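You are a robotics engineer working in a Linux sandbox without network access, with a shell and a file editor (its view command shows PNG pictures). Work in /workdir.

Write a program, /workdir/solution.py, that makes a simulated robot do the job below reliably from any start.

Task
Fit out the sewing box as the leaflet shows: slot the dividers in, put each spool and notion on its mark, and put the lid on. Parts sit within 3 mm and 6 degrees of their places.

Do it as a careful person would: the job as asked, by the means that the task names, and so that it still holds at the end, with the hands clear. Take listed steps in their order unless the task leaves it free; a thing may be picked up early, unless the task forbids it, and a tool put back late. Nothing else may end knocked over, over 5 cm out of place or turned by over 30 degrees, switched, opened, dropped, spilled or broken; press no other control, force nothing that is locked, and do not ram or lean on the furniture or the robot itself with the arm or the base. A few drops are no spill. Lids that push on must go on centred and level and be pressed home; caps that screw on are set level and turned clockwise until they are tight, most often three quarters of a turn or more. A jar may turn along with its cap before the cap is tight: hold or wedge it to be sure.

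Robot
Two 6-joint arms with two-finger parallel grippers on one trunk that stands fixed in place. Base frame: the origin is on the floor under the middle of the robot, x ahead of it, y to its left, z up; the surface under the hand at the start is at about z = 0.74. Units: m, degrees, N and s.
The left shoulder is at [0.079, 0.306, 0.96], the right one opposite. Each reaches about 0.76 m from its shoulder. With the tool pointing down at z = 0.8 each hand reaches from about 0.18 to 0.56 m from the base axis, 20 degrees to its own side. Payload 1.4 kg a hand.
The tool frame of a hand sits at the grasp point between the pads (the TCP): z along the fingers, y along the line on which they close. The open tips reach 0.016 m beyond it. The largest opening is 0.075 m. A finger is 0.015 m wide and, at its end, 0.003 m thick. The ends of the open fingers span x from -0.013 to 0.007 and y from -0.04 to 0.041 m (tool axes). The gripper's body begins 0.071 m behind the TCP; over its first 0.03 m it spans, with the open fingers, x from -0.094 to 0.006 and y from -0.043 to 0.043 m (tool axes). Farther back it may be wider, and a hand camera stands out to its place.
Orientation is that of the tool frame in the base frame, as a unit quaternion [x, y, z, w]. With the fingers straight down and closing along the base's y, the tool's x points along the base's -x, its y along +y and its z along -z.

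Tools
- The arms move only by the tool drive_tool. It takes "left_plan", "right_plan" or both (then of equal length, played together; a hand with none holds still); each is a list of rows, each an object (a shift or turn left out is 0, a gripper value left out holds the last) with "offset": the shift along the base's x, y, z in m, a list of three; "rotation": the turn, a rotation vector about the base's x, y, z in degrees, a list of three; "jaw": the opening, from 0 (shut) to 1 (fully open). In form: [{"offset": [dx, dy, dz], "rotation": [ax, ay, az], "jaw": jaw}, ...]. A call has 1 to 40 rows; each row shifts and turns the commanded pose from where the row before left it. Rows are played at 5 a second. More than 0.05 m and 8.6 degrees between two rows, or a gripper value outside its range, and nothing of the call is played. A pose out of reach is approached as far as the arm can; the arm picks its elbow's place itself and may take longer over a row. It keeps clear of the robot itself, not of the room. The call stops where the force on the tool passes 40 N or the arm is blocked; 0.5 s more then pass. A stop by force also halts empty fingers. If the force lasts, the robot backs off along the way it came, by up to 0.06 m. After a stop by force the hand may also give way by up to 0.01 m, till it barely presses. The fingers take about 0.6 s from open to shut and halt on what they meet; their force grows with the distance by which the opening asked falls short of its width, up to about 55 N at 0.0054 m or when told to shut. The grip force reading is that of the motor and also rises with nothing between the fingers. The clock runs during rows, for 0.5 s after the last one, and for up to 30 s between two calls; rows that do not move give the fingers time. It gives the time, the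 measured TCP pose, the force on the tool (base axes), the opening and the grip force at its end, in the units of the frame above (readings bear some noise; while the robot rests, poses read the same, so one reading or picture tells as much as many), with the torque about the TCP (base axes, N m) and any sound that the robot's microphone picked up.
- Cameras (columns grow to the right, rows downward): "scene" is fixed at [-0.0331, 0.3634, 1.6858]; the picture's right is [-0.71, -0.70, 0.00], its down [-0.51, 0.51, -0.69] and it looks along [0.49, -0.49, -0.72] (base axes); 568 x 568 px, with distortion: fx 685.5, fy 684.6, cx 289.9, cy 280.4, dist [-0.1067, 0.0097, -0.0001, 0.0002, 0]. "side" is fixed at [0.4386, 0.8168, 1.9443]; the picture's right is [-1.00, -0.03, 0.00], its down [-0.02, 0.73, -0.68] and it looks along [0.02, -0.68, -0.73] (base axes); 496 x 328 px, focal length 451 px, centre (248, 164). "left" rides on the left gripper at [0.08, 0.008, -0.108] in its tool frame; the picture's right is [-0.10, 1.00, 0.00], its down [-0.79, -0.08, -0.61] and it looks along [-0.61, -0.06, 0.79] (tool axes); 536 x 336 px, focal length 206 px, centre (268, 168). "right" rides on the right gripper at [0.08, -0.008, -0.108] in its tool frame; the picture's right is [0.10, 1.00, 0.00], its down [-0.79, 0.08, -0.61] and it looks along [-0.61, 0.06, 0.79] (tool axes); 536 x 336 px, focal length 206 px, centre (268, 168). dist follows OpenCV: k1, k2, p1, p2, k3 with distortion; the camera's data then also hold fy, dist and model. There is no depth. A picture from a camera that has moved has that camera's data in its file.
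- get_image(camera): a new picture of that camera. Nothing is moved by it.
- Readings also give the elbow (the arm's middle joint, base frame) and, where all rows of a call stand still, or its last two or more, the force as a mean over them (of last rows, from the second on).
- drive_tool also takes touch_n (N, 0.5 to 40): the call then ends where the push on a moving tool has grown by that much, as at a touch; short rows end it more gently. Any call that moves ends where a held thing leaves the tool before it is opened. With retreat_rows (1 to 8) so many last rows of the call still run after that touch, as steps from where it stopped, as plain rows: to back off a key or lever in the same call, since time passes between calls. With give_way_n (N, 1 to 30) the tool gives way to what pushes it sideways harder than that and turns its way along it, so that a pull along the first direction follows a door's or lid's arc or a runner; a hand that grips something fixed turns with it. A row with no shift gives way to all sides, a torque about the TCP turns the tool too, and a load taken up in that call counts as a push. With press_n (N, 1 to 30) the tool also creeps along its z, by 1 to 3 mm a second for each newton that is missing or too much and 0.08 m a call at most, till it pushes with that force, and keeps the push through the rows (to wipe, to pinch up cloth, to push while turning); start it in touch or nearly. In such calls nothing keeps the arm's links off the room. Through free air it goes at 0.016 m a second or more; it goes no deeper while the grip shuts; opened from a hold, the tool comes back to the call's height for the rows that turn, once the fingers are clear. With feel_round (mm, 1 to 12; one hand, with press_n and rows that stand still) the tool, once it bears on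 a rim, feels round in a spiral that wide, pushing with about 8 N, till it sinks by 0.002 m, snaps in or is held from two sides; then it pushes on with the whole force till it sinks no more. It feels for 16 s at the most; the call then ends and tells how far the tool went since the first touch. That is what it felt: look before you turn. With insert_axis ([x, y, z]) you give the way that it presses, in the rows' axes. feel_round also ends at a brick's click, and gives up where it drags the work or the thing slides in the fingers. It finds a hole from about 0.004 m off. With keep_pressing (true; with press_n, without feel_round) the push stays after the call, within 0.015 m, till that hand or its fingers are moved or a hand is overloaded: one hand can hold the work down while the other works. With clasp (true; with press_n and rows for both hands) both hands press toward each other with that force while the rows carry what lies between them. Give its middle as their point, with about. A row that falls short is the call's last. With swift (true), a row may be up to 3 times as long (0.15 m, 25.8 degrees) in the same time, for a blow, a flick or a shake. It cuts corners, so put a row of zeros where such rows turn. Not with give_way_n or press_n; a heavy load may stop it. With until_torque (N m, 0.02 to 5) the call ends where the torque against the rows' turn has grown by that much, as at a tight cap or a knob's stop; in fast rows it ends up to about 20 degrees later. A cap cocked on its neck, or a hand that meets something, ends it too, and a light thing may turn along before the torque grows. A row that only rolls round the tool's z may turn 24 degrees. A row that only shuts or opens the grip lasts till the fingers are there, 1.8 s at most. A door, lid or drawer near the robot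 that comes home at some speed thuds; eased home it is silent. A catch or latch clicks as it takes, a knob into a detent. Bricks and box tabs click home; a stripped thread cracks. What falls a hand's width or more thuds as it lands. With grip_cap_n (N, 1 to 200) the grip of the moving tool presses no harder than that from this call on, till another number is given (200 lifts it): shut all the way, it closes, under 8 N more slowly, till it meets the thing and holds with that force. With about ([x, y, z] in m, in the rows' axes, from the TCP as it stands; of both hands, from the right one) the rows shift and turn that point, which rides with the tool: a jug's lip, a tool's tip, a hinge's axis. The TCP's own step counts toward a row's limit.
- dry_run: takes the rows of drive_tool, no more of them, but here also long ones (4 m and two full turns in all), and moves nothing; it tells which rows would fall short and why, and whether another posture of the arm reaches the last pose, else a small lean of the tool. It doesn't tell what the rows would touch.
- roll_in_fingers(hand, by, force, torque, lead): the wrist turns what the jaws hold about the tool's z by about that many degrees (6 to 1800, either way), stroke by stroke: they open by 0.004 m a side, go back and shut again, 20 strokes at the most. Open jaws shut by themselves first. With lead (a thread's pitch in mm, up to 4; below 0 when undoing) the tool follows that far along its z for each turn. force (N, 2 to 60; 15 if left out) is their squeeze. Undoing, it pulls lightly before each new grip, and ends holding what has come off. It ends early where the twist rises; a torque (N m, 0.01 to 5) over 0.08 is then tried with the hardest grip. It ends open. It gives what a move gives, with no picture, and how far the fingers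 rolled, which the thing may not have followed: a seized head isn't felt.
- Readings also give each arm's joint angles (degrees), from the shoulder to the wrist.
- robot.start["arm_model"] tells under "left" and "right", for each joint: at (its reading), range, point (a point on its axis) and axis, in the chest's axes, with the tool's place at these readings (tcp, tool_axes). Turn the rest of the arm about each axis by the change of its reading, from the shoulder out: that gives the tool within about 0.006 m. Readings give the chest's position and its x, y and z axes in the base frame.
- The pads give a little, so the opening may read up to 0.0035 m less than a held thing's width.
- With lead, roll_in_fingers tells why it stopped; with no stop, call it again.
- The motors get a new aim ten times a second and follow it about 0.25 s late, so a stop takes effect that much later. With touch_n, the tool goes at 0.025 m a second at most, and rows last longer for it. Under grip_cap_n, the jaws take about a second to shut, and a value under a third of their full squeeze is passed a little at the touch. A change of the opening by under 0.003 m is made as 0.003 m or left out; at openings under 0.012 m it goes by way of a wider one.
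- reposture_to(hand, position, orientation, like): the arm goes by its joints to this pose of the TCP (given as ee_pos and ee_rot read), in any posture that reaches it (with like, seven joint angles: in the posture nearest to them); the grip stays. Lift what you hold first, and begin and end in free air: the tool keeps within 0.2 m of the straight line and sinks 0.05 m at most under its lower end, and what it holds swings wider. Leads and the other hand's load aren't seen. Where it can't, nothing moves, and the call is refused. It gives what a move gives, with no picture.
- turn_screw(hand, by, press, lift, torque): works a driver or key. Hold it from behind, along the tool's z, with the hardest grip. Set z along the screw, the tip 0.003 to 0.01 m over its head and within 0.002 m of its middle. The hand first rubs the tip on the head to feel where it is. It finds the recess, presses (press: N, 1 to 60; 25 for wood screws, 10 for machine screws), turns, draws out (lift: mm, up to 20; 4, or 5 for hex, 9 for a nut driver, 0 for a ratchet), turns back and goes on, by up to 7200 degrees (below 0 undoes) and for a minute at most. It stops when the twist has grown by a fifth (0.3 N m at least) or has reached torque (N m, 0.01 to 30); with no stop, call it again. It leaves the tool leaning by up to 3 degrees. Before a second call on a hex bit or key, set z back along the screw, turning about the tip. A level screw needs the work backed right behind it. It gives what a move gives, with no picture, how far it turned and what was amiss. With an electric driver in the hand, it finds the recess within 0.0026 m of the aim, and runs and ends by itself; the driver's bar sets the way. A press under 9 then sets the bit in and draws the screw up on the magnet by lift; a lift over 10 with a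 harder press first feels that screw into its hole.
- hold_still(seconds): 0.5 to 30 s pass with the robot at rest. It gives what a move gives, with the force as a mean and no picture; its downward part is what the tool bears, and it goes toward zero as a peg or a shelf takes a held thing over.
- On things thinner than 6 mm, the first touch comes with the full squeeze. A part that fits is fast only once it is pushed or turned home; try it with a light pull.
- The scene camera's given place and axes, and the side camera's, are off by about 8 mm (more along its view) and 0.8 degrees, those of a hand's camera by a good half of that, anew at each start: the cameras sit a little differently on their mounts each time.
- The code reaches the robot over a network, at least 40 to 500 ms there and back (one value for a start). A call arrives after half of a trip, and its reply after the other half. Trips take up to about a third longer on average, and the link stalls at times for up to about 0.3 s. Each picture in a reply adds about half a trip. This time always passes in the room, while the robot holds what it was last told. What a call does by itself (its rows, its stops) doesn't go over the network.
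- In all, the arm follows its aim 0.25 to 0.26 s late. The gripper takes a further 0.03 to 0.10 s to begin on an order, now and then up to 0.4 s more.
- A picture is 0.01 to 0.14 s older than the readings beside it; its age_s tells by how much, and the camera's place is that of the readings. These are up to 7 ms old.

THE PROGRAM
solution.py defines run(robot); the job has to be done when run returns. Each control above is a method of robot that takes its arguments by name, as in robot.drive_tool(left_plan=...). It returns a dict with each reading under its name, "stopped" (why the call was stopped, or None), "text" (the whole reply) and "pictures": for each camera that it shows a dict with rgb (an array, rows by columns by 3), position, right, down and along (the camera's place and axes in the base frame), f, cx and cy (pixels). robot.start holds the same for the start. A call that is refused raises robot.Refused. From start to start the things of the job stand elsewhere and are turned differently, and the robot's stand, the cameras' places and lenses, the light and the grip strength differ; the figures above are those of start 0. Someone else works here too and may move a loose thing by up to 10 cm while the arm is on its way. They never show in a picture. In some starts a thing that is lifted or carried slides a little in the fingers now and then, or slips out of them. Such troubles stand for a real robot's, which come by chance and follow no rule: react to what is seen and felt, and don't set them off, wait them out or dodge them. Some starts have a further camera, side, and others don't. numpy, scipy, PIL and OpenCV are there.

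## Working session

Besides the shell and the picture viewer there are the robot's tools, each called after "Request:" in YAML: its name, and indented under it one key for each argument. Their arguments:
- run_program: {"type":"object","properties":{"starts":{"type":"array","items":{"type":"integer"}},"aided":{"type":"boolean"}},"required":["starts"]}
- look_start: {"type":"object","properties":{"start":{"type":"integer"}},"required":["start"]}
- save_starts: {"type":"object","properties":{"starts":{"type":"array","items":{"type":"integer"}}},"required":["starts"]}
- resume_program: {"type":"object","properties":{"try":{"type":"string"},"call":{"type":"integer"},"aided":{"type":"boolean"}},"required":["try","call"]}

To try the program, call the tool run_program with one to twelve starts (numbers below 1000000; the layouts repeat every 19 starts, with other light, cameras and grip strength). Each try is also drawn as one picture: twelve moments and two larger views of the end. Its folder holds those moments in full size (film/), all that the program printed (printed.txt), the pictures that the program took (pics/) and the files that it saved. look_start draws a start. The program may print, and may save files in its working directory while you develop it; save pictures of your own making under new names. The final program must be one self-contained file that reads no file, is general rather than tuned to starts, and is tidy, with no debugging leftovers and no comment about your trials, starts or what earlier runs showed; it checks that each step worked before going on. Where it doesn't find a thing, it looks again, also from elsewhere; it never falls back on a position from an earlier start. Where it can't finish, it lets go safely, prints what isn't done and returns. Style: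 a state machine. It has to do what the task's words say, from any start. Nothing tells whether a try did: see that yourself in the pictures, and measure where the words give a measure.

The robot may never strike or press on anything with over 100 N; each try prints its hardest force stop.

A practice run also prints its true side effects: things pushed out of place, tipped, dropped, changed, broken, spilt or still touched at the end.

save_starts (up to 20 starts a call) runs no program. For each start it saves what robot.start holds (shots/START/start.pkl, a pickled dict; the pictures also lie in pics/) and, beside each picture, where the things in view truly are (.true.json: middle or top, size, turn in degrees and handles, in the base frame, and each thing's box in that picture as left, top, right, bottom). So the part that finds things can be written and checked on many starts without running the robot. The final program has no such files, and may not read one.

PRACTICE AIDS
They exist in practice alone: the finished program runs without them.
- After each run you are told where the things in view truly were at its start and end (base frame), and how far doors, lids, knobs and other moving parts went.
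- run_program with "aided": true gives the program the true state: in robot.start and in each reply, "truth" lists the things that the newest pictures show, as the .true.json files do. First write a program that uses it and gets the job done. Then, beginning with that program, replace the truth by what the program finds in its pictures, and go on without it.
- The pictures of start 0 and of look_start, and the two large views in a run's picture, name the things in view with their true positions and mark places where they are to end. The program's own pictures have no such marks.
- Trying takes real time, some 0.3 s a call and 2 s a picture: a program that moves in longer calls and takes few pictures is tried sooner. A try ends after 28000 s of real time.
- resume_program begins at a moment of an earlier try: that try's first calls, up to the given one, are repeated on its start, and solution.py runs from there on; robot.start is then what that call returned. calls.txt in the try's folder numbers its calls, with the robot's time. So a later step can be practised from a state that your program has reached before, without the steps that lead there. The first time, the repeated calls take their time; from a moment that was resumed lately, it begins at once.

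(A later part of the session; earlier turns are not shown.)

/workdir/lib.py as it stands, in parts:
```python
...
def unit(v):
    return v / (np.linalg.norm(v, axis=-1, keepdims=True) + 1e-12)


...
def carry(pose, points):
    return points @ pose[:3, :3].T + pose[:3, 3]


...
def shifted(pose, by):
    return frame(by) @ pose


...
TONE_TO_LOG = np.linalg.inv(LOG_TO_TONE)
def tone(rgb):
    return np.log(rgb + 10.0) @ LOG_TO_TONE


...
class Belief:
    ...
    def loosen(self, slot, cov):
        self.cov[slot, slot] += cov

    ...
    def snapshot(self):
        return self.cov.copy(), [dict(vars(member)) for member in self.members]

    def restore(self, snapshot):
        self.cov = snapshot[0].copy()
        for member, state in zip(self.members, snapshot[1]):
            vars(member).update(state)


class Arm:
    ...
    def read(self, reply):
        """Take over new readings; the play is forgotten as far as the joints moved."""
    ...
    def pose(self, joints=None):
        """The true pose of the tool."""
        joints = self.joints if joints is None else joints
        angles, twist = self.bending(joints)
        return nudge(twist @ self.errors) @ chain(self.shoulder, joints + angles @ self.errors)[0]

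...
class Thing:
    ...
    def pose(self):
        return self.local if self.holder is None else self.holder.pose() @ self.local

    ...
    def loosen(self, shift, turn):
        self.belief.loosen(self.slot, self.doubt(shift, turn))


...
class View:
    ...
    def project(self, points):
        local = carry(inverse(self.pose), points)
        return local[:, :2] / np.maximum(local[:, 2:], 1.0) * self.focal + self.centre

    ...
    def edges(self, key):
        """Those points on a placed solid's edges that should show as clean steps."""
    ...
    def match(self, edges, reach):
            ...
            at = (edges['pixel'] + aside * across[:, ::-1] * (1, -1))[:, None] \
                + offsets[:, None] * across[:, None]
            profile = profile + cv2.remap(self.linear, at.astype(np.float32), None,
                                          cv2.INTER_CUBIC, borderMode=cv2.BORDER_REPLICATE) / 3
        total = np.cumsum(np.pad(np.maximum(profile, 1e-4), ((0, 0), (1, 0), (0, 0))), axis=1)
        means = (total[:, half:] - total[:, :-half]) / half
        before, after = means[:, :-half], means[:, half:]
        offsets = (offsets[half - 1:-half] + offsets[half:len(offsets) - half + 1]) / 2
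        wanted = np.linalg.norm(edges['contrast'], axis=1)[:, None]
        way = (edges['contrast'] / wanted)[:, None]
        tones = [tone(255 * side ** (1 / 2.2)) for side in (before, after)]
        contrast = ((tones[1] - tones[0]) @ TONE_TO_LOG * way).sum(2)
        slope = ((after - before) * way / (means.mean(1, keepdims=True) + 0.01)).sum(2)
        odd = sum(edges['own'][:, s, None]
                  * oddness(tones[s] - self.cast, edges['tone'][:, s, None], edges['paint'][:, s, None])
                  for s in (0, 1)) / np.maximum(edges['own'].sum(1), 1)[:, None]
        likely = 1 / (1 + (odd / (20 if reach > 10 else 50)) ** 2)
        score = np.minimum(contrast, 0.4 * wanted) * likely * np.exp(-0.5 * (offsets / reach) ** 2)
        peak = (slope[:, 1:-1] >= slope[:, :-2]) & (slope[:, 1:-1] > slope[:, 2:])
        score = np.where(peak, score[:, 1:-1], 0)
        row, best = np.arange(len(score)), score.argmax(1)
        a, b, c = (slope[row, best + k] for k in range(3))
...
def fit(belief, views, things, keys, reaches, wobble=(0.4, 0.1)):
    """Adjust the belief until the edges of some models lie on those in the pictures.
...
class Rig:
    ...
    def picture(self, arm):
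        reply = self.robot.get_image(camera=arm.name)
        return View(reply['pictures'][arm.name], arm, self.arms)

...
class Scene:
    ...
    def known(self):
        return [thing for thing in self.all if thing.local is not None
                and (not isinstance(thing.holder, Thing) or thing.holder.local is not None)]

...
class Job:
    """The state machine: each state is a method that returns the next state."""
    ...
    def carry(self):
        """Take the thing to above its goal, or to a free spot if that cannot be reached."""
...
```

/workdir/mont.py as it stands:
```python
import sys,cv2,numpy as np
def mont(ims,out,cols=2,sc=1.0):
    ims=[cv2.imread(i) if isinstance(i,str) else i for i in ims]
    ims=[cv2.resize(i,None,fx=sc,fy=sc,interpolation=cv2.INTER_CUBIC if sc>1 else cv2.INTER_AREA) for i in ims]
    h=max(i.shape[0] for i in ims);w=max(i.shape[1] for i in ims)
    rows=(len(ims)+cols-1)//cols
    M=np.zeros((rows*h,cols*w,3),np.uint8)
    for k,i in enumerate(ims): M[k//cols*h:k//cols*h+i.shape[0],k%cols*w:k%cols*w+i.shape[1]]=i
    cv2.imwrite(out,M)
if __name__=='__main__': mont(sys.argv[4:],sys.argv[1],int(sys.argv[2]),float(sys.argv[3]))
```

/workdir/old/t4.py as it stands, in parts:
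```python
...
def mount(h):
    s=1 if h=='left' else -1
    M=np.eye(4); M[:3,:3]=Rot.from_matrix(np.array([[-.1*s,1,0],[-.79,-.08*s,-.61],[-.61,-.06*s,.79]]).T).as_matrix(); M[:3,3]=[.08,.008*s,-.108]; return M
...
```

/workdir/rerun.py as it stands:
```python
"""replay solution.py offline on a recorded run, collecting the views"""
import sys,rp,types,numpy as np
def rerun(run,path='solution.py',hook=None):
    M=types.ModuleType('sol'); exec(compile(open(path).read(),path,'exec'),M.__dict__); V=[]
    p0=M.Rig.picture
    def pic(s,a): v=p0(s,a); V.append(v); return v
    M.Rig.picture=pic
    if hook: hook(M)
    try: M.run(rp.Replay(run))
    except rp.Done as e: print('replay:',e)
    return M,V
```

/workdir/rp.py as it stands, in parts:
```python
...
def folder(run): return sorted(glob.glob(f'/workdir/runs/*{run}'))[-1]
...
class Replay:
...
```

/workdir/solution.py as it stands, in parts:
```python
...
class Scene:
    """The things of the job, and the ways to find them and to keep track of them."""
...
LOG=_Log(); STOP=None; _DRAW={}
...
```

View /workdir/v/a.png

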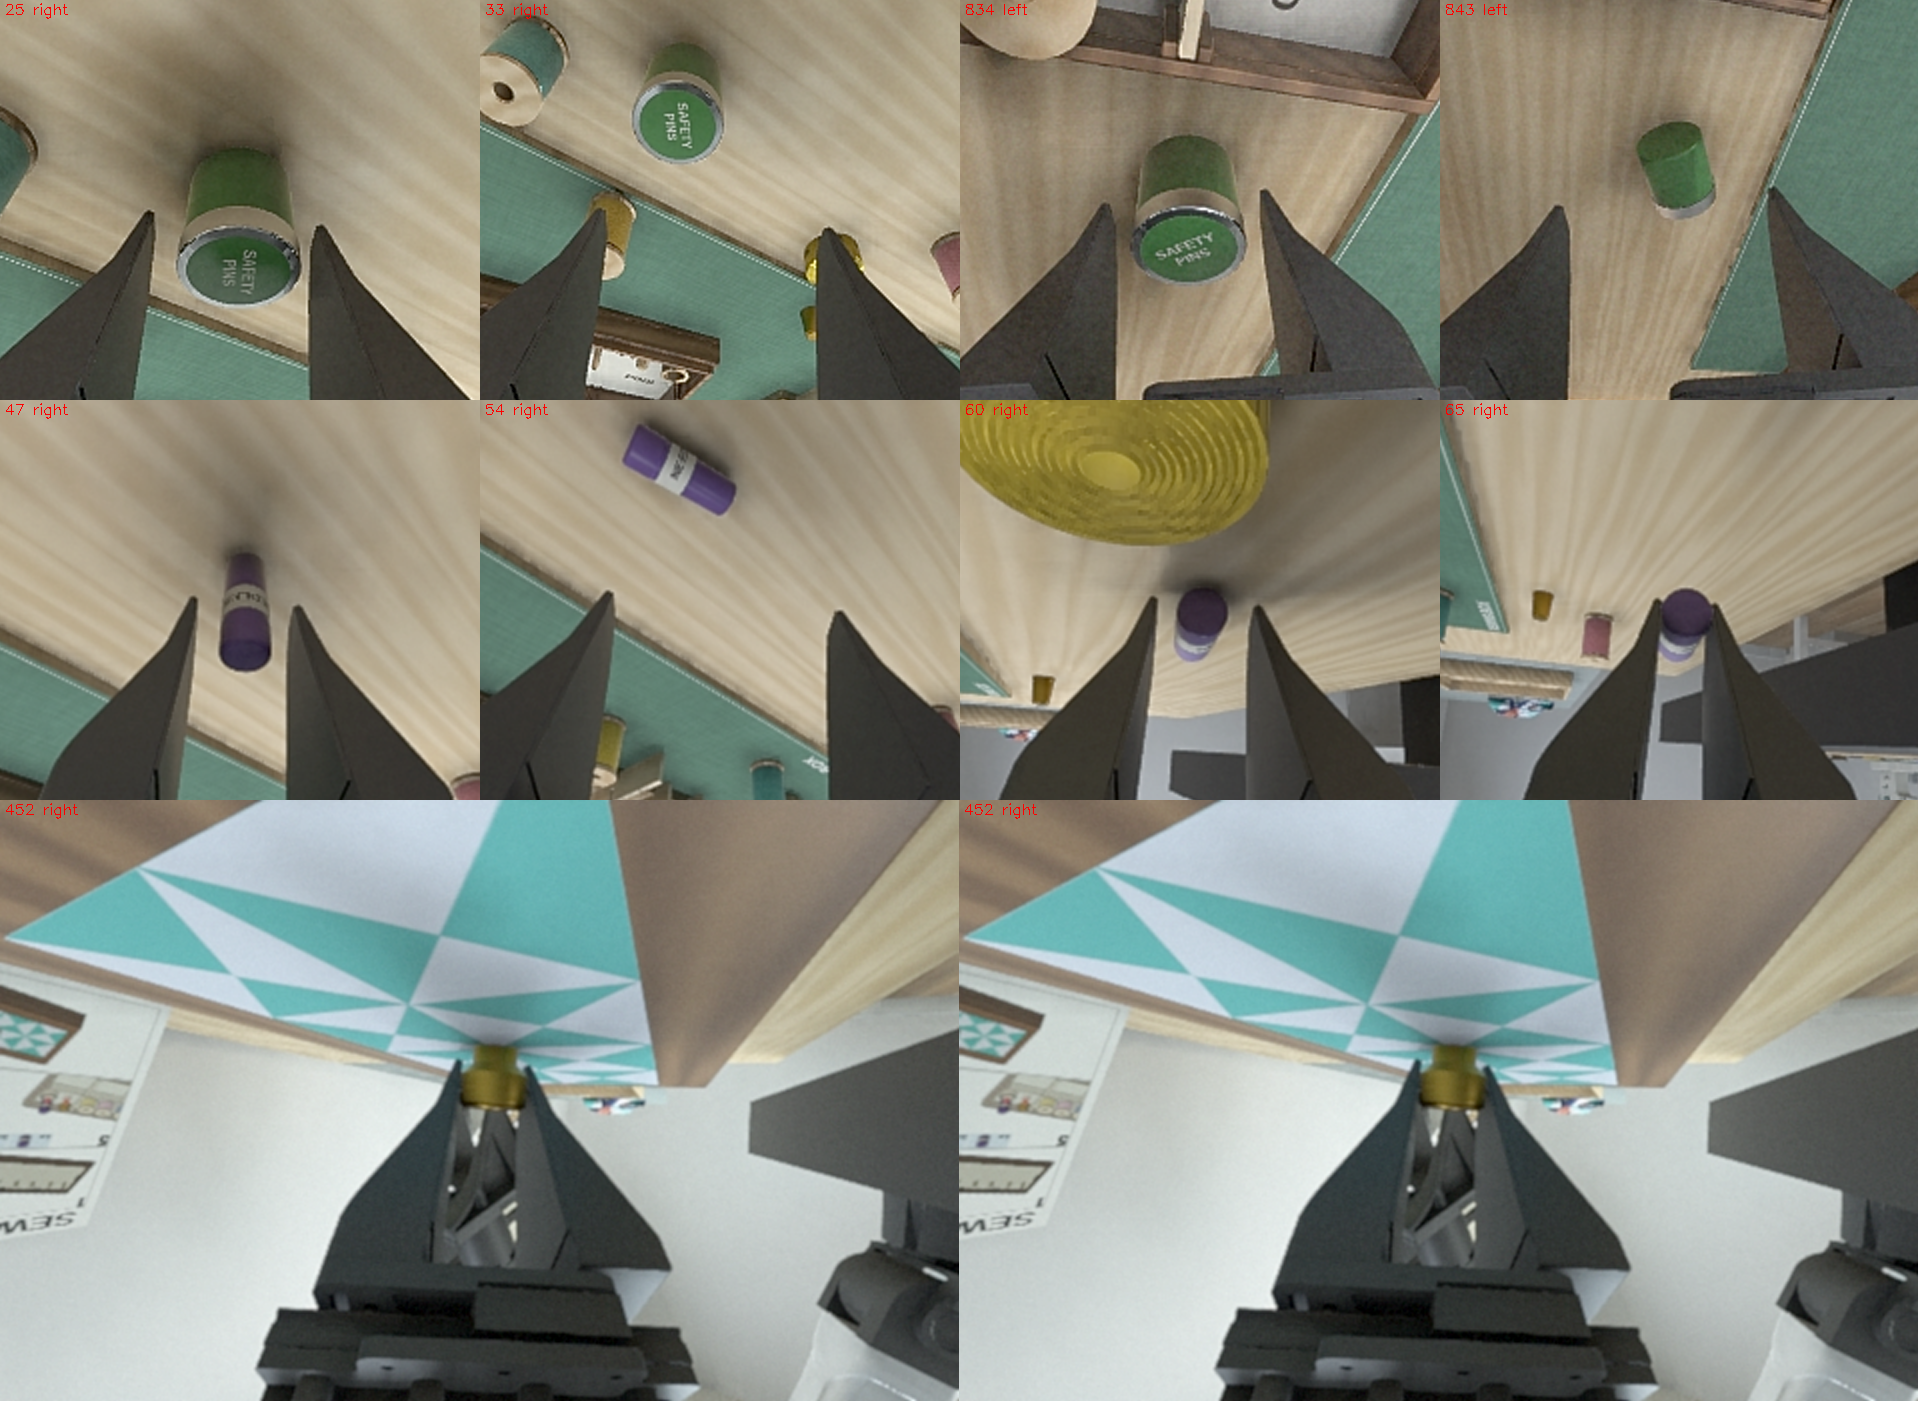

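```bash
cd /workdir; cat src/s1a_paint.py; sed -n 1,200p src/s0_geom.py | grep -A12 'def tool_pose'; cat > bench_make.py <<'E'
"""bench_make.py RUN: replay with the run's own program and save the belief before and after each look"""
import sys,pickle,io,contextlib,numpy as np,rp,time
from rerun import rerun
run=sys.argv[1]; out=[]
def dump(s):
    b=s.belief
    return dict(cov=b.cov.astype(np.float64).copy(),arms=[dict(errors=a.errors.copy(),mount=a.mount.copy(),joints=a.joints.copy(),width=a.width,held=a.held and a.held.name,force=a.force) for a in s.rig.arms],
      things={t.name:(None if t.local is None else t.local.copy(),t.holder and t.holder.name) for t in s.all})
def hook(M):
    l0=M.Scene.look
    def look(s,arms,focus=()):
        e=dict(before=dump(s),focus=[t.name for t in focus],first=s.rig.robot.i+1,arms=[a.name for a in arms],state=[l for l in M.LOG.lines if l.startswith('[')][-1]); 
        V=l0(s,arms,focus); e['after']=dump(s); e['wobble']=[v.wobble for v in V]; out.append(e); return V
    M.Scene.look=look
t=time.time()
with contextlib.redirect_stdout(io.StringIO()):
    try: rerun(run,rp.folder(run)+'/solution.py',hook)
    except Exception as e: pass
pickle.dump(out,open(f'v/bench_{run}.pkl','wb')); print(run,len(out),out[-1]['state'],'%.0fs'%(time.time()-t))
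E
export OMP_NUM_THREADS=1 OPENBLAS_NUM_THREADS=1
(python bench_make.py 015_start2; python bench_make.py 015_start1) & (python bench_make.py 015_start5; python bench_make.py 015_start0); wait
```

```text
# ------------------------------------------------------------------ paints

# A tone is log brightness, log red/green and log blue/green.  Each paint has
# its tone facing up, its tone facing sideways, and the deviations of both.
PALETTE = {
    'table': ((4.95, 0.09, -0.22), (4.40, 0.09, -0.25), (0.28, 0.04, 0.05)),
    'board': ((4.46, -0.33, -0.16), (4.00, -0.30, -0.20), (0.28, 0.05, 0.05)),
    'black': ((4.10, -0.02, -0.02), (3.80, -0.01, -0.04), (0.45, 0.07, 0.08)),
    'walnut': ((4.33, 0.20, -0.27), (3.88, 0.19, -0.32), (0.28, 0.08, 0.08)),
    'liner': ((5.15, -0.01, -0.05), (4.70, 0.00, -0.10), (0.25, 0.04, 0.04)),
    'beech': ((4.93, 0.10, -0.23), (4.35, 0.08, -0.26), (0.28, 0.06, 0.06)),
    'patch': ((4.81, -0.16, -0.02), (4.40, -0.16, -0.06), (0.35, 0.30, 0.10)),
    'hole': ((3.81, 0.17, -0.35), (3.60, 0.17, -0.35), (0.40, 0.08, 0.12)),
    'teal': ((4.65, -0.58, -0.03), (4.31, -0.46, -0.12), (0.27, 0.10, 0.06)),
    'blue': ((4.30, -0.30, 0.50), (4.03, -0.17, 0.31), (0.25, 0.11, 0.12)),
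    'pink': ((4.88, 0.37, 0.15), (4.46, 0.33, 0.06), (0.27, 0.07, 0.07)),
    'yellow': ((4.68, 0.15, -0.92), (4.27, 0.20, -0.86), (0.25, 0.06, 0.15)),
    'purple': ((4.60, 0.22, 0.50), (4.04, 0.21, 0.36), (0.30, 0.10, 0.15)),
    'white': ((5.15, 0.00, -0.04), (4.75, 0.00, -0.13), (0.25, 0.06, 0.07)),
    'brass': ((4.37, 0.20, -0.92), (3.80, 0.03, -1.05), (0.35, 0.18, 0.20)),
    'red': ((4.29, 1.14, 0.08), (3.82, 1.15, 0.00), (0.25, 0.20, 0.10)),
    'green': ((4.51, -0.44, -0.48), (3.94, -0.43, -0.55), (0.28, 0.14, 0.11)),
    'steel': ((4.80, -0.03, -0.02), (4.50, 0.02, -0.18), (0.35, 0.14, 0.08)),
    'tape': ((4.60, 0.13, -1.06), (4.23, 0.13, -1.11), (0.22, 0.06, 0.14)),
}
PAINTS = list(PALETTE)
TONE_UP, TONE_SIDE, TONE_SPREAD = np.array(list(PALETTE.values())).transpose(1, 0, 2)
LOG_TO_TONE = np.array([[1 / 3, 1, 0], [1 / 3, -1, -1], [1 / 3, 0, 1]])
TONE_TO_LOG = np.linalg.inv(LOG_TO_TONE)


def tone(rgb):
    return np.log(rgb + 10.0) @ LOG_TO_TONE


def shade(paint, normal):
    """The tone to expect of a painted surface."""
    return TONE_SIDE[paint] + (TONE_UP - TONE_SIDE)[paint] * np.maximum(normal[..., 2:], -0.3)


def oddness(tones, expected, paint):
    """Squared distance of tones from the expected ones, in deviations."""
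    return (((tones - expected) / TONE_SPREAD[paint]) ** 2).sum(-1)


def likelihood(tones, expected, paint):
    """Log likelihood of tones, with a floor for what no model explains."""
    usual = -3.5 * np.log1p(oddness(tones, expected, paint) / 5) - np.log(TONE_SPREAD[paint]).sum(-1)
    return np.maximum(usual, 0.5)


def tool_pose(place, heading, tilt=0.0, roll=0.0):
    """Fingers down, turned to a heading; a positive tilt points them outward."""
    return frame(place, about(2, heading) @ about(1, -tilt) @ about(0, roll) @ DOWN)


def chain(shoulder, q):
    """The tool's pose, and a point on and the axis of each of the six joints."""
    swing = about(2, q[0])
    upper = swing @ about(1, q[1])
    fore = swing @ about(1, q[1] + q[2] - np.pi / 2)
    hand = swing @ about(1, q[1] + q[2] + q[3] - np.pi)
    rolled = hand @ about(0, -q[4])
    turn = rolled @ about(2, -q[5]) @ DOWN
015_start5 94 [332 t=656] LOWER teal spool 82s
015_start2 133 [445 t=871] LINE_UP lid 107s
Still running in the background as job /tmp/bash_jobs.1000/9acf7ea2f9c5 (pid 5764).bash:  5771 Killed                     ( python bench_make.py 015_start5; python bench_make.py 015_start0 )
```

```bash
cd /workdir; pkill -f bench_make; sed -i "s/def rerun(run,path='solution.py',hook=None):/def rerun(run,path='solution.py',hook=None,keep=False):/; s/def pic(s,a): v=p0(s,a); V.append(v); return v/def pic(s,a):\n        v=p0(s,a)\n        if keep: V.append(v)\n        return v/" rerun.py; ls -la v/bench*
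export OMP_NUM_THREADS=1 OPENBLAS_NUM_THREADS=1
(nohup python bench_make.py 015_start1 > v/b1.txt 2>&1; nohup python bench_make.py 015_start0 > v/b0.txt 2>&1) > /dev/null 2>&1 &
cat > bench.py <<'E'
import pickle,rp,numpy as np,copy,types
def load(path='lib.py'):
    M=types.ModuleType('sol'); exec(compile(open(path).read(),path,'exec'),M.__dict__); M.LOG.rec=types.SimpleNamespace(offline=False,log=[]); M.Scene.look=M._look; return M
class Bench:
    def __init__(s,M,run):
        s.M=M; s.run=run; s.R=rp.Replay(run); s.E=pickle.load(open(f'/workdir/v/bench_{run}.pkl','rb')); s.job=M.Job(s.R); s.scene=s.job.scene; s.rig=s.job.rig
        s.named={t.name:t for t in s.scene.all+s.rig.arms}; s.scene.rack.solid=M.RACK
    def set(s,e,when='before'):
        d=e[when]; s.scene.belief.cov=d['cov'].copy()
        for a,x in zip(s.rig.arms,d['arms']):
            a.errors,a.mount,a.joints,a.width,a.held,a.force=x['errors'],x['mount'],x['joints'],x['width'],s.named.get(x['held']),x['force']
        for n,(l,h) in d['things'].items(): s.named[n].local,s.named[n].holder=l,s.named.get(h)
        s.R.i=e['first']-1
        return [s.named[n] for n in e['arms']],[s.named[n] for n in e['focus']]
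    def views(s,e):
        s.R.i=e['first']-1
        return [s.rig.picture(s.named[n]) for n in e['arms']]
    def at(s,i): return [e for e in s.E if e['first']<=i][-1]
E
cat > b_match.py <<'E'
"""share at the fitted pose, and return from a perturbed pose, for things in focus"""
import sys,bench,numpy as np,collections,time
def score(M,runs,step=2):
    S=collections.defaultdict(list); rng=np.random.default_rng(0)
    for run in runs:
        B=bench.Bench(M,run)
        for e in B.E[::step]:
            if run=='015_start5' and e['first']>320: continue
            for k in range(len(e['focus'])):
                arms,focus=B.set(e,'after'); t=focus[k]
                if t.local is None: continue
                V=B.views(e); known=B.scene.known()
                for v,w in zip(V,e['wobble']): v.wobble=w.copy()
                ref=t.local.copy(); snap=B.scene.belief.snapshot()
                c,sh=M.fit(B.scene.belief,V,known,[t],(3,2))[t]; good=t.local.copy()
                if c<15: continue
                B.scene.belief.restore(snap); B.scene.belief.cov=B.scene.belief.cov*1e-4; t.loosen(3,2); 
                d=rng.normal(size=3); d*=3/np.linalg.norm(d); t.local=M.shifted(t.local,d); 
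                for v,w in zip(V,e['wobble']): v.wobble=w.copy()
                c2,sh2=M.fit(B.scene.belief,V,known,[t],(8,5,3,2),(.01,.01))[t]
                back=np.linalg.norm(M.carry(t.local,t.solid.middle)-M.carry(good,t.solid.middle))
                B.scene.belief.restore(snap); t.loosen(1,1); a=rng.uniform(0,6.3); t.local=M.shifted(t.local,np.array([np.cos(a),np.sin(a),0])*22)
                c3,sh3=M.fit(B.scene.belief,V,known,[t],(8,5,3,2))[t]
                S[t.name.split()[-1]].append((sh,sh2,back,sh3 if c3>10 else 0))
    for n,x in sorted(S.items())+[('all',sum(S.values(),[]))]:
        x=np.array(x); print('%-11s n %3d share %.2f p10 %.2f min %.2f | after push %.2f  miss med %.2f >1.5: %.2f | false %.2f p90 %.2f'%(n,len(x),x[:,0].mean(),np.percentile(x[:,0],10),x[:,0].min(),x[:,1].mean(),np.median(x[:,2]),(x[:,2]>1.5).mean(),x[:,3].mean(),np.percentile(x[:,3],90)))
if __name__=='__main__':
    M=bench.load(sys.argv[1]); t=time.time(); score(M,sys.argv[3:],int(sys.argv[2])); print('%.0fs'%(time.time()-t))
E
cp lib.py v/lib0.py; timeout 550 python b_match.py v/lib0.py 2 015_start2 015_start5
```

```text
-rw-r--r-- 1 agent agent 52802568 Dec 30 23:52 v/bench_015_start2.pkl
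-rw-r--r-- 1 agent agent 37318584 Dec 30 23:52 v/bench_015_start5.pkl
box         n  59 share 0.81 p10 0.68 min 0.55 | after push 0.80  miss med 0.49 >1.5: 0.05 | false 0.25 p90 0.38
case        n   8 share 0.79 p10 0.67 min 0.64 | after push 0.78  miss med 0.73 >1.5: 0.38 | false 0.19 p90 0.28
divider     n  31 share 0.61 p10 0.43 min 0.25 | after push 0.62  miss med 1.82 >1.5: 0.55 | false 0.20 p90 0.39
lid         n   3 share 0.61 p10 0.55 min 0.54 | after push 0.54  miss med 1.96 >1.5: 0.67 | false 0.31 p90 0.36
pincushion  n   4 share 0.57 p10 0.53 min 0.53 | after push 0.59  miss med 0.68 >1.5: 0.25 | false 0.14 p90 0.17
spool       n  40 share 0.68 p10 0.55 min 0.49 | after push 0.70  miss med 0.99 >1.5: 0.12 | false 0.20 p90 0.33
tape        n   5 share 0.61 p10 0.49 min 0.48 | after push 0.64  miss med 1.54 >1.5: 0.60 | false 0.18 p90 0.23
thimble     n   4 share 0.79 p10 0.66 min 0.62 | after push 0.82  miss med 0.53 >1.5: 0.00 | false 0.15 p90 0.26
tin         n   4 share 0.66 p10 0.64 min 0.63 | after push 0.67  miss med 0.52 >1.5: 0.00 | false 0.23 p90 0.29
all         n 158 share 0.72 p10 0.54 min 0.25 | after push 0.72  miss med 0.69 >1.5: 0.22 | false 0.22 p90 0.36
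38s
```

```bash
cd /workdir; export OMP_NUM_THREADS=1 OPENBLAS_NUM_THREADS=1; python - <<'E'
s=open('v/lib0.py').read()
old=s[s.index("        wanted = np.linalg.norm(edges['contrast'], axis=1)[:, None]"):s.index("        odd = sum(edges['own']")]
new='''        grey = edges['contrast'].mean(1, keepdims=True)
        way = edges['contrast'] - SHADOW * grey
        wanted = np.linalg.norm(way, axis=1)[:, None]
        way = (way / wanted)[:, None]
        tones = [tone(255 * side ** (1 / 2.2)) for side in (before, after)]
        contrast = ((tones[1] - tones[0]) @ TONE_TO_LOG * way).sum(2)
        slope = np.linalg.norm((after - before) / (means.mean(1, keepdims=True) + 0.01), axis=2)
'''
for k,sh in enumerate((0,0.5,0.75)):
    open(f'v/lib{k+1}.py','w').write(s.replace(old,new)+f'\nSHADOW={sh}\n')
E
for k in 1 2 3; do python b_match.py v/lib$k.py 2 015_start2 015_start5; done; cat v/b1.txt v/b0.txt
```

```text
box         n  59 share 0.81 p10 0.67 min 0.55 | after push 0.80  miss med 0.49 >1.5: 0.03 | false 0.24 p90 0.38
case        n   8 share 0.79 p10 0.65 min 0.62 | after push 0.79  miss med 0.85 >1.5: 0.25 | false 0.16 p90 0.29
divider     n  31 share 0.61 p10 0.43 min 0.25 | after push 0.61  miss med 2.00 >1.5: 0.61 | false 0.20 p90 0.42
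lid         n   3 share 0.60 p10 0.53 min 0.51 | after push 0.54  miss med 1.80 >1.5: 0.67 | false 0.31 p90 0.36
pincushion  n   4 share 0.56 p10 0.49 min 0.48 | after push 0.57  miss med 0.75 >1.5: 0.00 | false 0.14 p90 0.19
spool       n  40 share 0.67 p10 0.55 min 0.47 | after push 0.69  miss med 0.88 >1.5: 0.15 | false 0.19 p90 0.29
tape        n   5 share 0.59 p10 0.47 min 0.47 | after push 0.57  miss med 1.75 >1.5: 0.60 | false 0.16 p90 0.18
thimble     n   4 share 0.68 p10 0.48 min 0.46 | after push 0.65  miss med 0.87 >1.5: 0.00 | false 0.19 p90 0.28
tin         n   4 share 0.68 p10 0.68 min 0.68 | after push 0.67  miss med 0.38 >1.5: 0.00 | false 0.22 p90 0.27
all         n 158 share 0.71 p10 0.53 min 0.25 | after push 0.71  miss med 0.70 >1.5: 0.22 | false 0.21 p90 0.35
36s
box         n  59 share 0.82 p10 0.67 min 0.55 | after push 0.79  miss med 0.49 >1.5: 0.07 | false 0.24 p90 0.38
case        n   8 share 0.79 p10 0.65 min 0.63 | after push 0.78  miss med 0.84 >1.5: 0.25 | false 0.16 p90 0.29
divider     n  31 share 0.61 p10 0.44 min 0.25 | after push 0.63  miss med 2.09 >1.5: 0.65 | false 0.20 p90 0.43
lid         n   3 share 0.58 p10 0.52 min 0.50 | after push 0.52  miss med 1.75 >1.5: 0.67 | false 0.30 p90 0.35
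pincushion  n   4 share 0.60 p10 0.56 min 0.55 | after push 0.61  miss med 0.61 >1.5: 0.00 | false 0.13 p90 0.17
spool       n  40 share 0.68 p10 0.57 min 0.48 | after push 0.69  miss med 0.86 >1.5: 0.20 | false 0.18 p90 0.28
tape        n   5 share 0.61 p10 0.49 min 0.48 | after push 0.64  miss med 1.54 >1.5: 0.60 | false 0.15 p90 0.20
thimble     n   4 share 0.66 p10 0.43 min 0.33 | after push 0.64  miss med 0.84 >1.5: 0.25 | false 0.15 p90 0.21
tin         n   4 share 0.70 p10 0.67 min 0.67 | after push 0.71  miss med 0.44 >1.5: 0.00 | false 0.22 p90 0.29
all         n 158 share 0.72 p10 0.54 min 0.25 | after push 0.71  miss med 0.73 >1.5: 0.25 | false 0.21 p90 0.36
36s
box         n  59 share 0.82 p10 0.68 min 0.55 | after push 0.79  miss med 0.49 >1.5: 0.12 | false 0.23 p90 0.37
case        n   8 share 0.81 p10 0.66 min 0.63 | after push 0.78  miss med 0.82 >1.5: 0.25 | false 0.11 p90 0.22
divider     n  31 share 0.62 p10 0.48 min 0.24 | after push 0.63  miss med 1.65 >1.5: 0.58 | false 0.19 p90 0.42
lid         n   3 share 0.56 p10 0.48 min 0.46 | after push 0.51  miss med 1.54 >1.5: 0.67 | false 0.28 p90 0.29
pincushion  n   4 share 0.65 p10 0.60 min 0.59 | after push 0.65  miss med 1.07 >1.5: 0.25 | false 0.10 p90 0.11
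spool       n  40 share 0.69 p10 0.57 min 0.54 | after push 0.69  miss med 0.84 >1.5: 0.23 | false 0.16 p90 0.24
tape        n   5 share 0.64 p10 0.53 min 0.51 | after push 0.68  miss med 1.27 >1.5: 0.40 | false 0.13 p90 0.17
thimble     n   4 share 0.67 p10 0.44 min 0.39 | after push 0.63  miss med 0.83 >1.5: 0.25 | false 0.14 p90 0.23
tin         n   4 share 0.73 p10 0.70 min 0.70 | after push 0.74  miss med 0.29 >1.5: 0.00 | false 0.17 p90 0.24
all         n 158 share 0.73 p10 0.55 min 0.24 | after push 0.72  miss med 0.77 >1.5: 0.27 | false 0.19 p90 0.34
37scat: v/b0.txt: No such file or directory
```

```bash
cd /workdir; cat > b_show.py <<'E'
"""b_show.py LIB RUN OUT COLS SIZE name:idx ... refit and draw around a thing"""
import sys,bench,numpy as np,cv2
from mont import mont
def draw(M,v,t,size,dots=True):
    px=v.project(M.carry(t.pose(),t.solid.points)); px=np.clip(px,0,v.size); c=(px.min(0)+px.max(0))/2; r=min(max(np.ptp(px,axis=0).max()/2+15,40),168); c=np.clip(c,r,v.size-r); sc=size/(2*r)
    A=np.array([[sc,0,-(c[0]-r)*sc],[0,sc,-(c[1]-r)*sc]])
    im=cv2.warpAffine((255*(v.rgb[...,::-1]/255)**.75).astype(np.uint8),A,(size,size),flags=cv2.INTER_CUBIC)
    for key,e in v.matched.items():
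        if key not in v.placed or not dots: continue
        for i,p in enumerate(v.project(M.carry(v.placed[key][1],e['local']))):
            col=(255,0,255) if e['weight'][i]==0 else (0,255,0) if abs(e['miss'][i])<.8 else (0,0,255)
            cv2.circle(im,tuple(((A@np.r_[p,1])*16).astype(int)),22 if key is t else 10,col,-1,cv2.LINE_AA,4)
    return im
if __name__=='__main__':
    M=bench.load(sys.argv[1]); B=bench.Bench(M,sys.argv[2]); ims=[]
    for a in sys.argv[6:]:
        e=B.at(int(a)); arms,focus=B.set(e); V=B.views(e); k=B.scene.known(); q=M.fit(B.scene.belief,V,k,k+B.scene.fingers,(8,5,3,2))
        for v in V:
            im=draw(M,v,focus[0],int(sys.argv[5])); cv2.putText(im,'%d %.0f %.2f'%(e['first'],*q[focus[0]]),(4,14),0,.5,(0,0,255)); ims.append(im)
    mont(ims,sys.argv[3],int(sys.argv[4]))
E
python b_show.py v/lib0.py 015_start2 v/a.png 4 480 43 54 107 110 137 158 75
```

```text
(no output)
```

View /workdir/v/a.png

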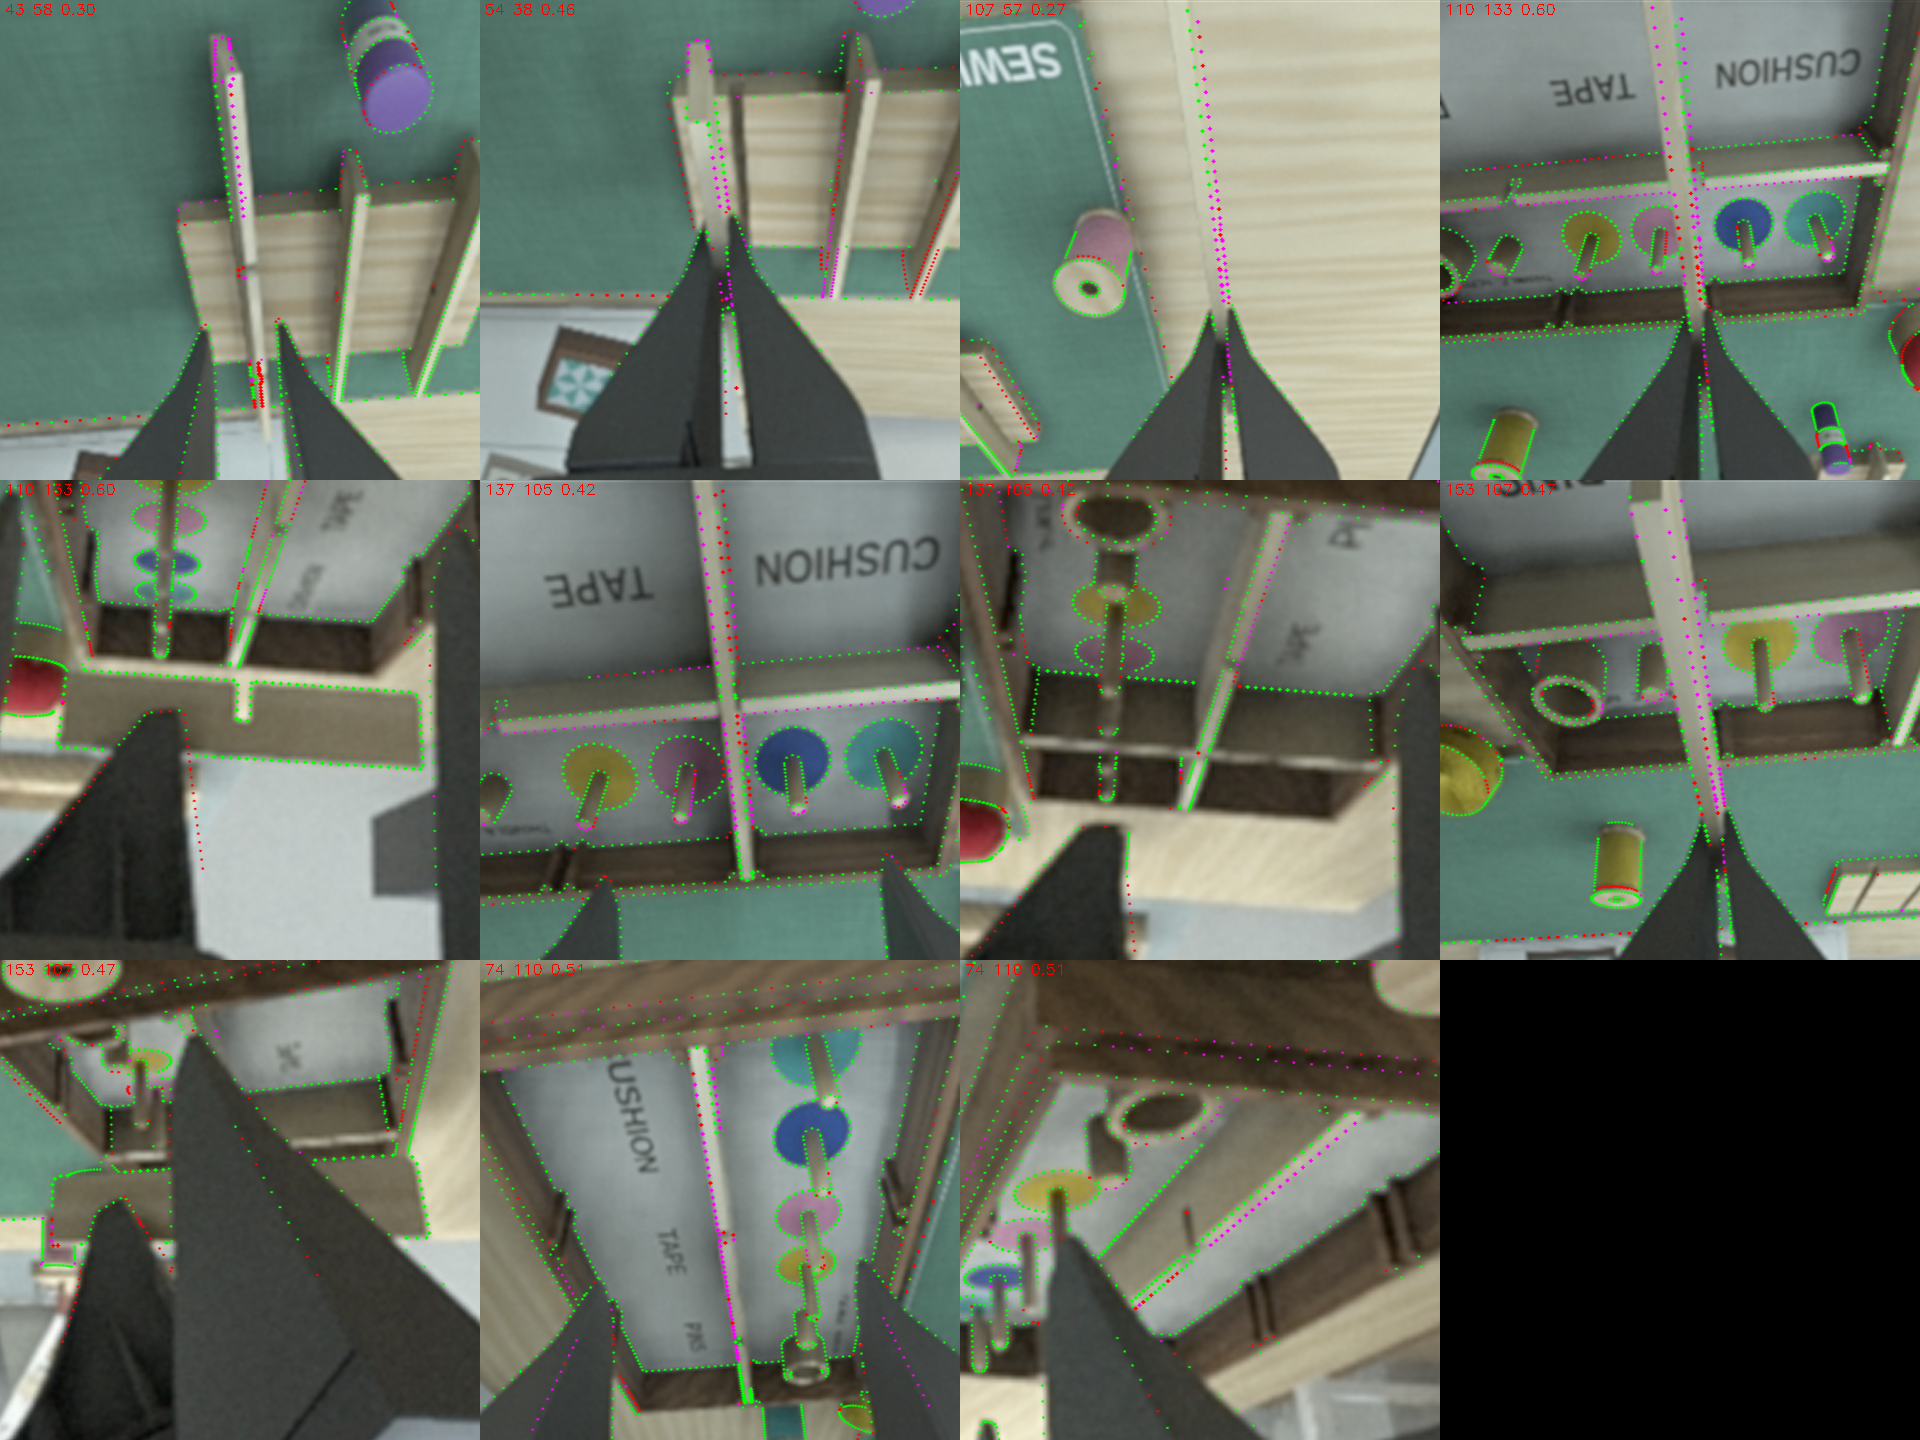

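```bash
cd /workdir; export OMP_NUM_THREADS=1 OPENBLAS_NUM_THREADS=1; python - <<'E'
s=open('v/lib0.py').read()
old=s[s.index("        wanted = np.linalg.norm(edges['contrast'], axis=1)[:, None]"):s.index("        odd = sum(edges['own']")]
new='''        wanted = np.linalg.norm(edges['contrast'], axis=1)[:, None]
        tones = [tone(255 * side ** (1 / 2.2)) for side in (before, after)]
        change = (tones[1] - tones[0]) @ TONE_TO_LOG
        contrast = np.max([trust * (change * unit(edges['contrast'] + shadow)[:, None]).sum(2)
                           for shadow, trust in SHADOWS], 0)
        slope = np.linalg.norm((after - before) / (means.mean(1, keepdims=True) + 0.01), axis=2)
'''
for k,sh in enumerate(('((0,1),(-.5,.7),(.5,.7))','((0,1),(-.35,.8),(.35,.8),(-.7,.6),(.7,.6))','((0,1),(-.25,1),(.25,1),(-.5,.9),(.5,.9),(-.8,.7),(.8,.7))')):
    open(f'v/lib{k+1}.py','w').write(s.replace(old,new)+f'\nSHADOWS={sh}\n')
E
for k in 1 2 3; do python b_match.py v/lib$k.py 2 015_start2 015_start5; done; cat v/b1.txt v/b0.txt;python b_show.py v/lib2.py 015_start2 v/a.png 4 480 43 54 107 110 137 158
```

```text
box         n  59 share 0.87 p10 0.80 min 0.69 | after push 0.84  miss med 0.49 >1.5: 0.03 | false 0.28 p90 0.41
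case        n   8 share 0.83 p10 0.70 min 0.68 | after push 0.82  miss med 0.80 >1.5: 0.25 | false 0.17 p90 0.29
divider     n  31 share 0.71 p10 0.54 min 0.25 | after push 0.71  miss med 1.48 >1.5: 0.48 | false 0.22 p90 0.43
lid         n   3 share 0.63 p10 0.55 min 0.53 | after push 0.58  miss med 1.87 >1.5: 0.67 | false 0.32 p90 0.38
pincushion  n   4 share 0.70 p10 0.67 min 0.66 | after push 0.70  miss med 0.63 >1.5: 0.00 | false 0.17 p90 0.21
spool       n  40 share 0.73 p10 0.61 min 0.51 | after push 0.75  miss med 0.89 >1.5: 0.25 | false 0.21 p90 0.34
tape        n   5 share 0.66 p10 0.56 min 0.55 | after push 0.68  miss med 1.32 >1.5: 0.40 | false 0.24 p90 0.33
thimble     n   4 share 0.81 p10 0.64 min 0.60 | after push 0.75  miss med 0.72 >1.5: 0.25 | false 0.25 p90 0.33
tin         n   4 share 0.83 p10 0.80 min 0.80 | after push 0.82  miss med 0.26 >1.5: 0.00 | false 0.30 p90 0.42
all         n 158 share 0.78 p10 0.60 min 0.25 | after push 0.77  miss med 0.67 >1.5: 0.22 | false 0.24 p90 0.39
38s
box         n  59 share 0.87 p10 0.81 min 0.70 | after push 0.84  miss med 0.49 >1.5: 0.05 | false 0.30 p90 0.42
case        n   8 share 0.82 p10 0.71 min 0.70 | after push 0.82  miss med 0.80 >1.5: 0.25 | false 0.20 p90 0.27
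divider     n  31 share 0.73 p10 0.55 min 0.37 | after push 0.74  miss med 1.42 >1.5: 0.48 | false 0.25 p90 0.52
lid         n   3 share 0.65 p10 0.58 min 0.54 | after push 0.59  miss med 0.55 >1.5: 0.00 | false 0.39 p90 0.41
pincushion  n   4 share 0.71 p10 0.67 min 0.66 | after push 0.70  miss med 0.64 >1.5: 0.00 | false 0.20 p90 0.27
spool       n  40 share 0.77 p10 0.66 min 0.61 | after push 0.80  miss med 0.91 >1.5: 0.28 | false 0.23 p90 0.38
tape        n   5 share 0.69 p10 0.60 min 0.59 | after push 0.72  miss med 1.08 >1.5: 0.40 | false 0.23 p90 0.29
thimble     n   4 share 0.81 p10 0.64 min 0.60 | after push 0.75  miss med 0.70 >1.5: 0.25 | false 0.23 p90 0.34
tin         n   4 share 0.83 p10 0.81 min 0.81 | after push 0.83  miss med 0.29 >1.5: 0.00 | false 0.31 p90 0.39
all         n 158 share 0.80 p10 0.64 min 0.37 | after push 0.80  miss med 0.68 >1.5: 0.22 | false 0.26 p90 0.42
39s
box         n  59 share 0.88 p10 0.82 min 0.70 | after push 0.84  miss med 0.49 >1.5: 0.12 | false 0.31 p90 0.43
case        n   8 share 0.85 p10 0.78 min 0.74 | after push 0.84  miss med 0.77 >1.5: 0.25 | false 0.24 p90 0.37
divider     n  31 share 0.75 p10 0.56 min 0.37 | after push 0.76  miss med 1.40 >1.5: 0.48 | false 0.26 p90 0.51
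lid         n   3 share 0.66 p10 0.59 min 0.56 | after push 0.60  miss med 0.55 >1.5: 0.33 | false 0.41 p90 0.45
pincushion  n   4 share 0.71 p10 0.68 min 0.66 | after push 0.70  miss med 0.84 >1.5: 0.00 | false 0.18 p90 0.24
spool       n  40 share 0.79 p10 0.69 min 0.61 | after push 0.81  miss med 0.94 >1.5: 0.30 | false 0.25 p90 0.39
tape        n   5 share 0.71 p10 0.62 min 0.60 | after push 0.77  miss med 2.21 >1.5: 0.60 | false 0.27 p90 0.36
thimble     n   4 share 0.81 p10 0.64 min 0.60 | after push 0.75  miss med 0.67 >1.5: 0.25 | false 0.27 p90 0.35
tin         n   4 share 0.83 p10 0.81 min 0.81 | after push 0.83  miss med 0.31 >1.5: 0.00 | false 0.32 p90 0.41
all         n 158 share 0.81 p10 0.67 min 0.37 | after push 0.81  miss med 0.71 >1.5: 0.26 | false 0.28 p90 0.45
39s
015_start1 281 [1011 t=1914] CHECK lid 233s
```

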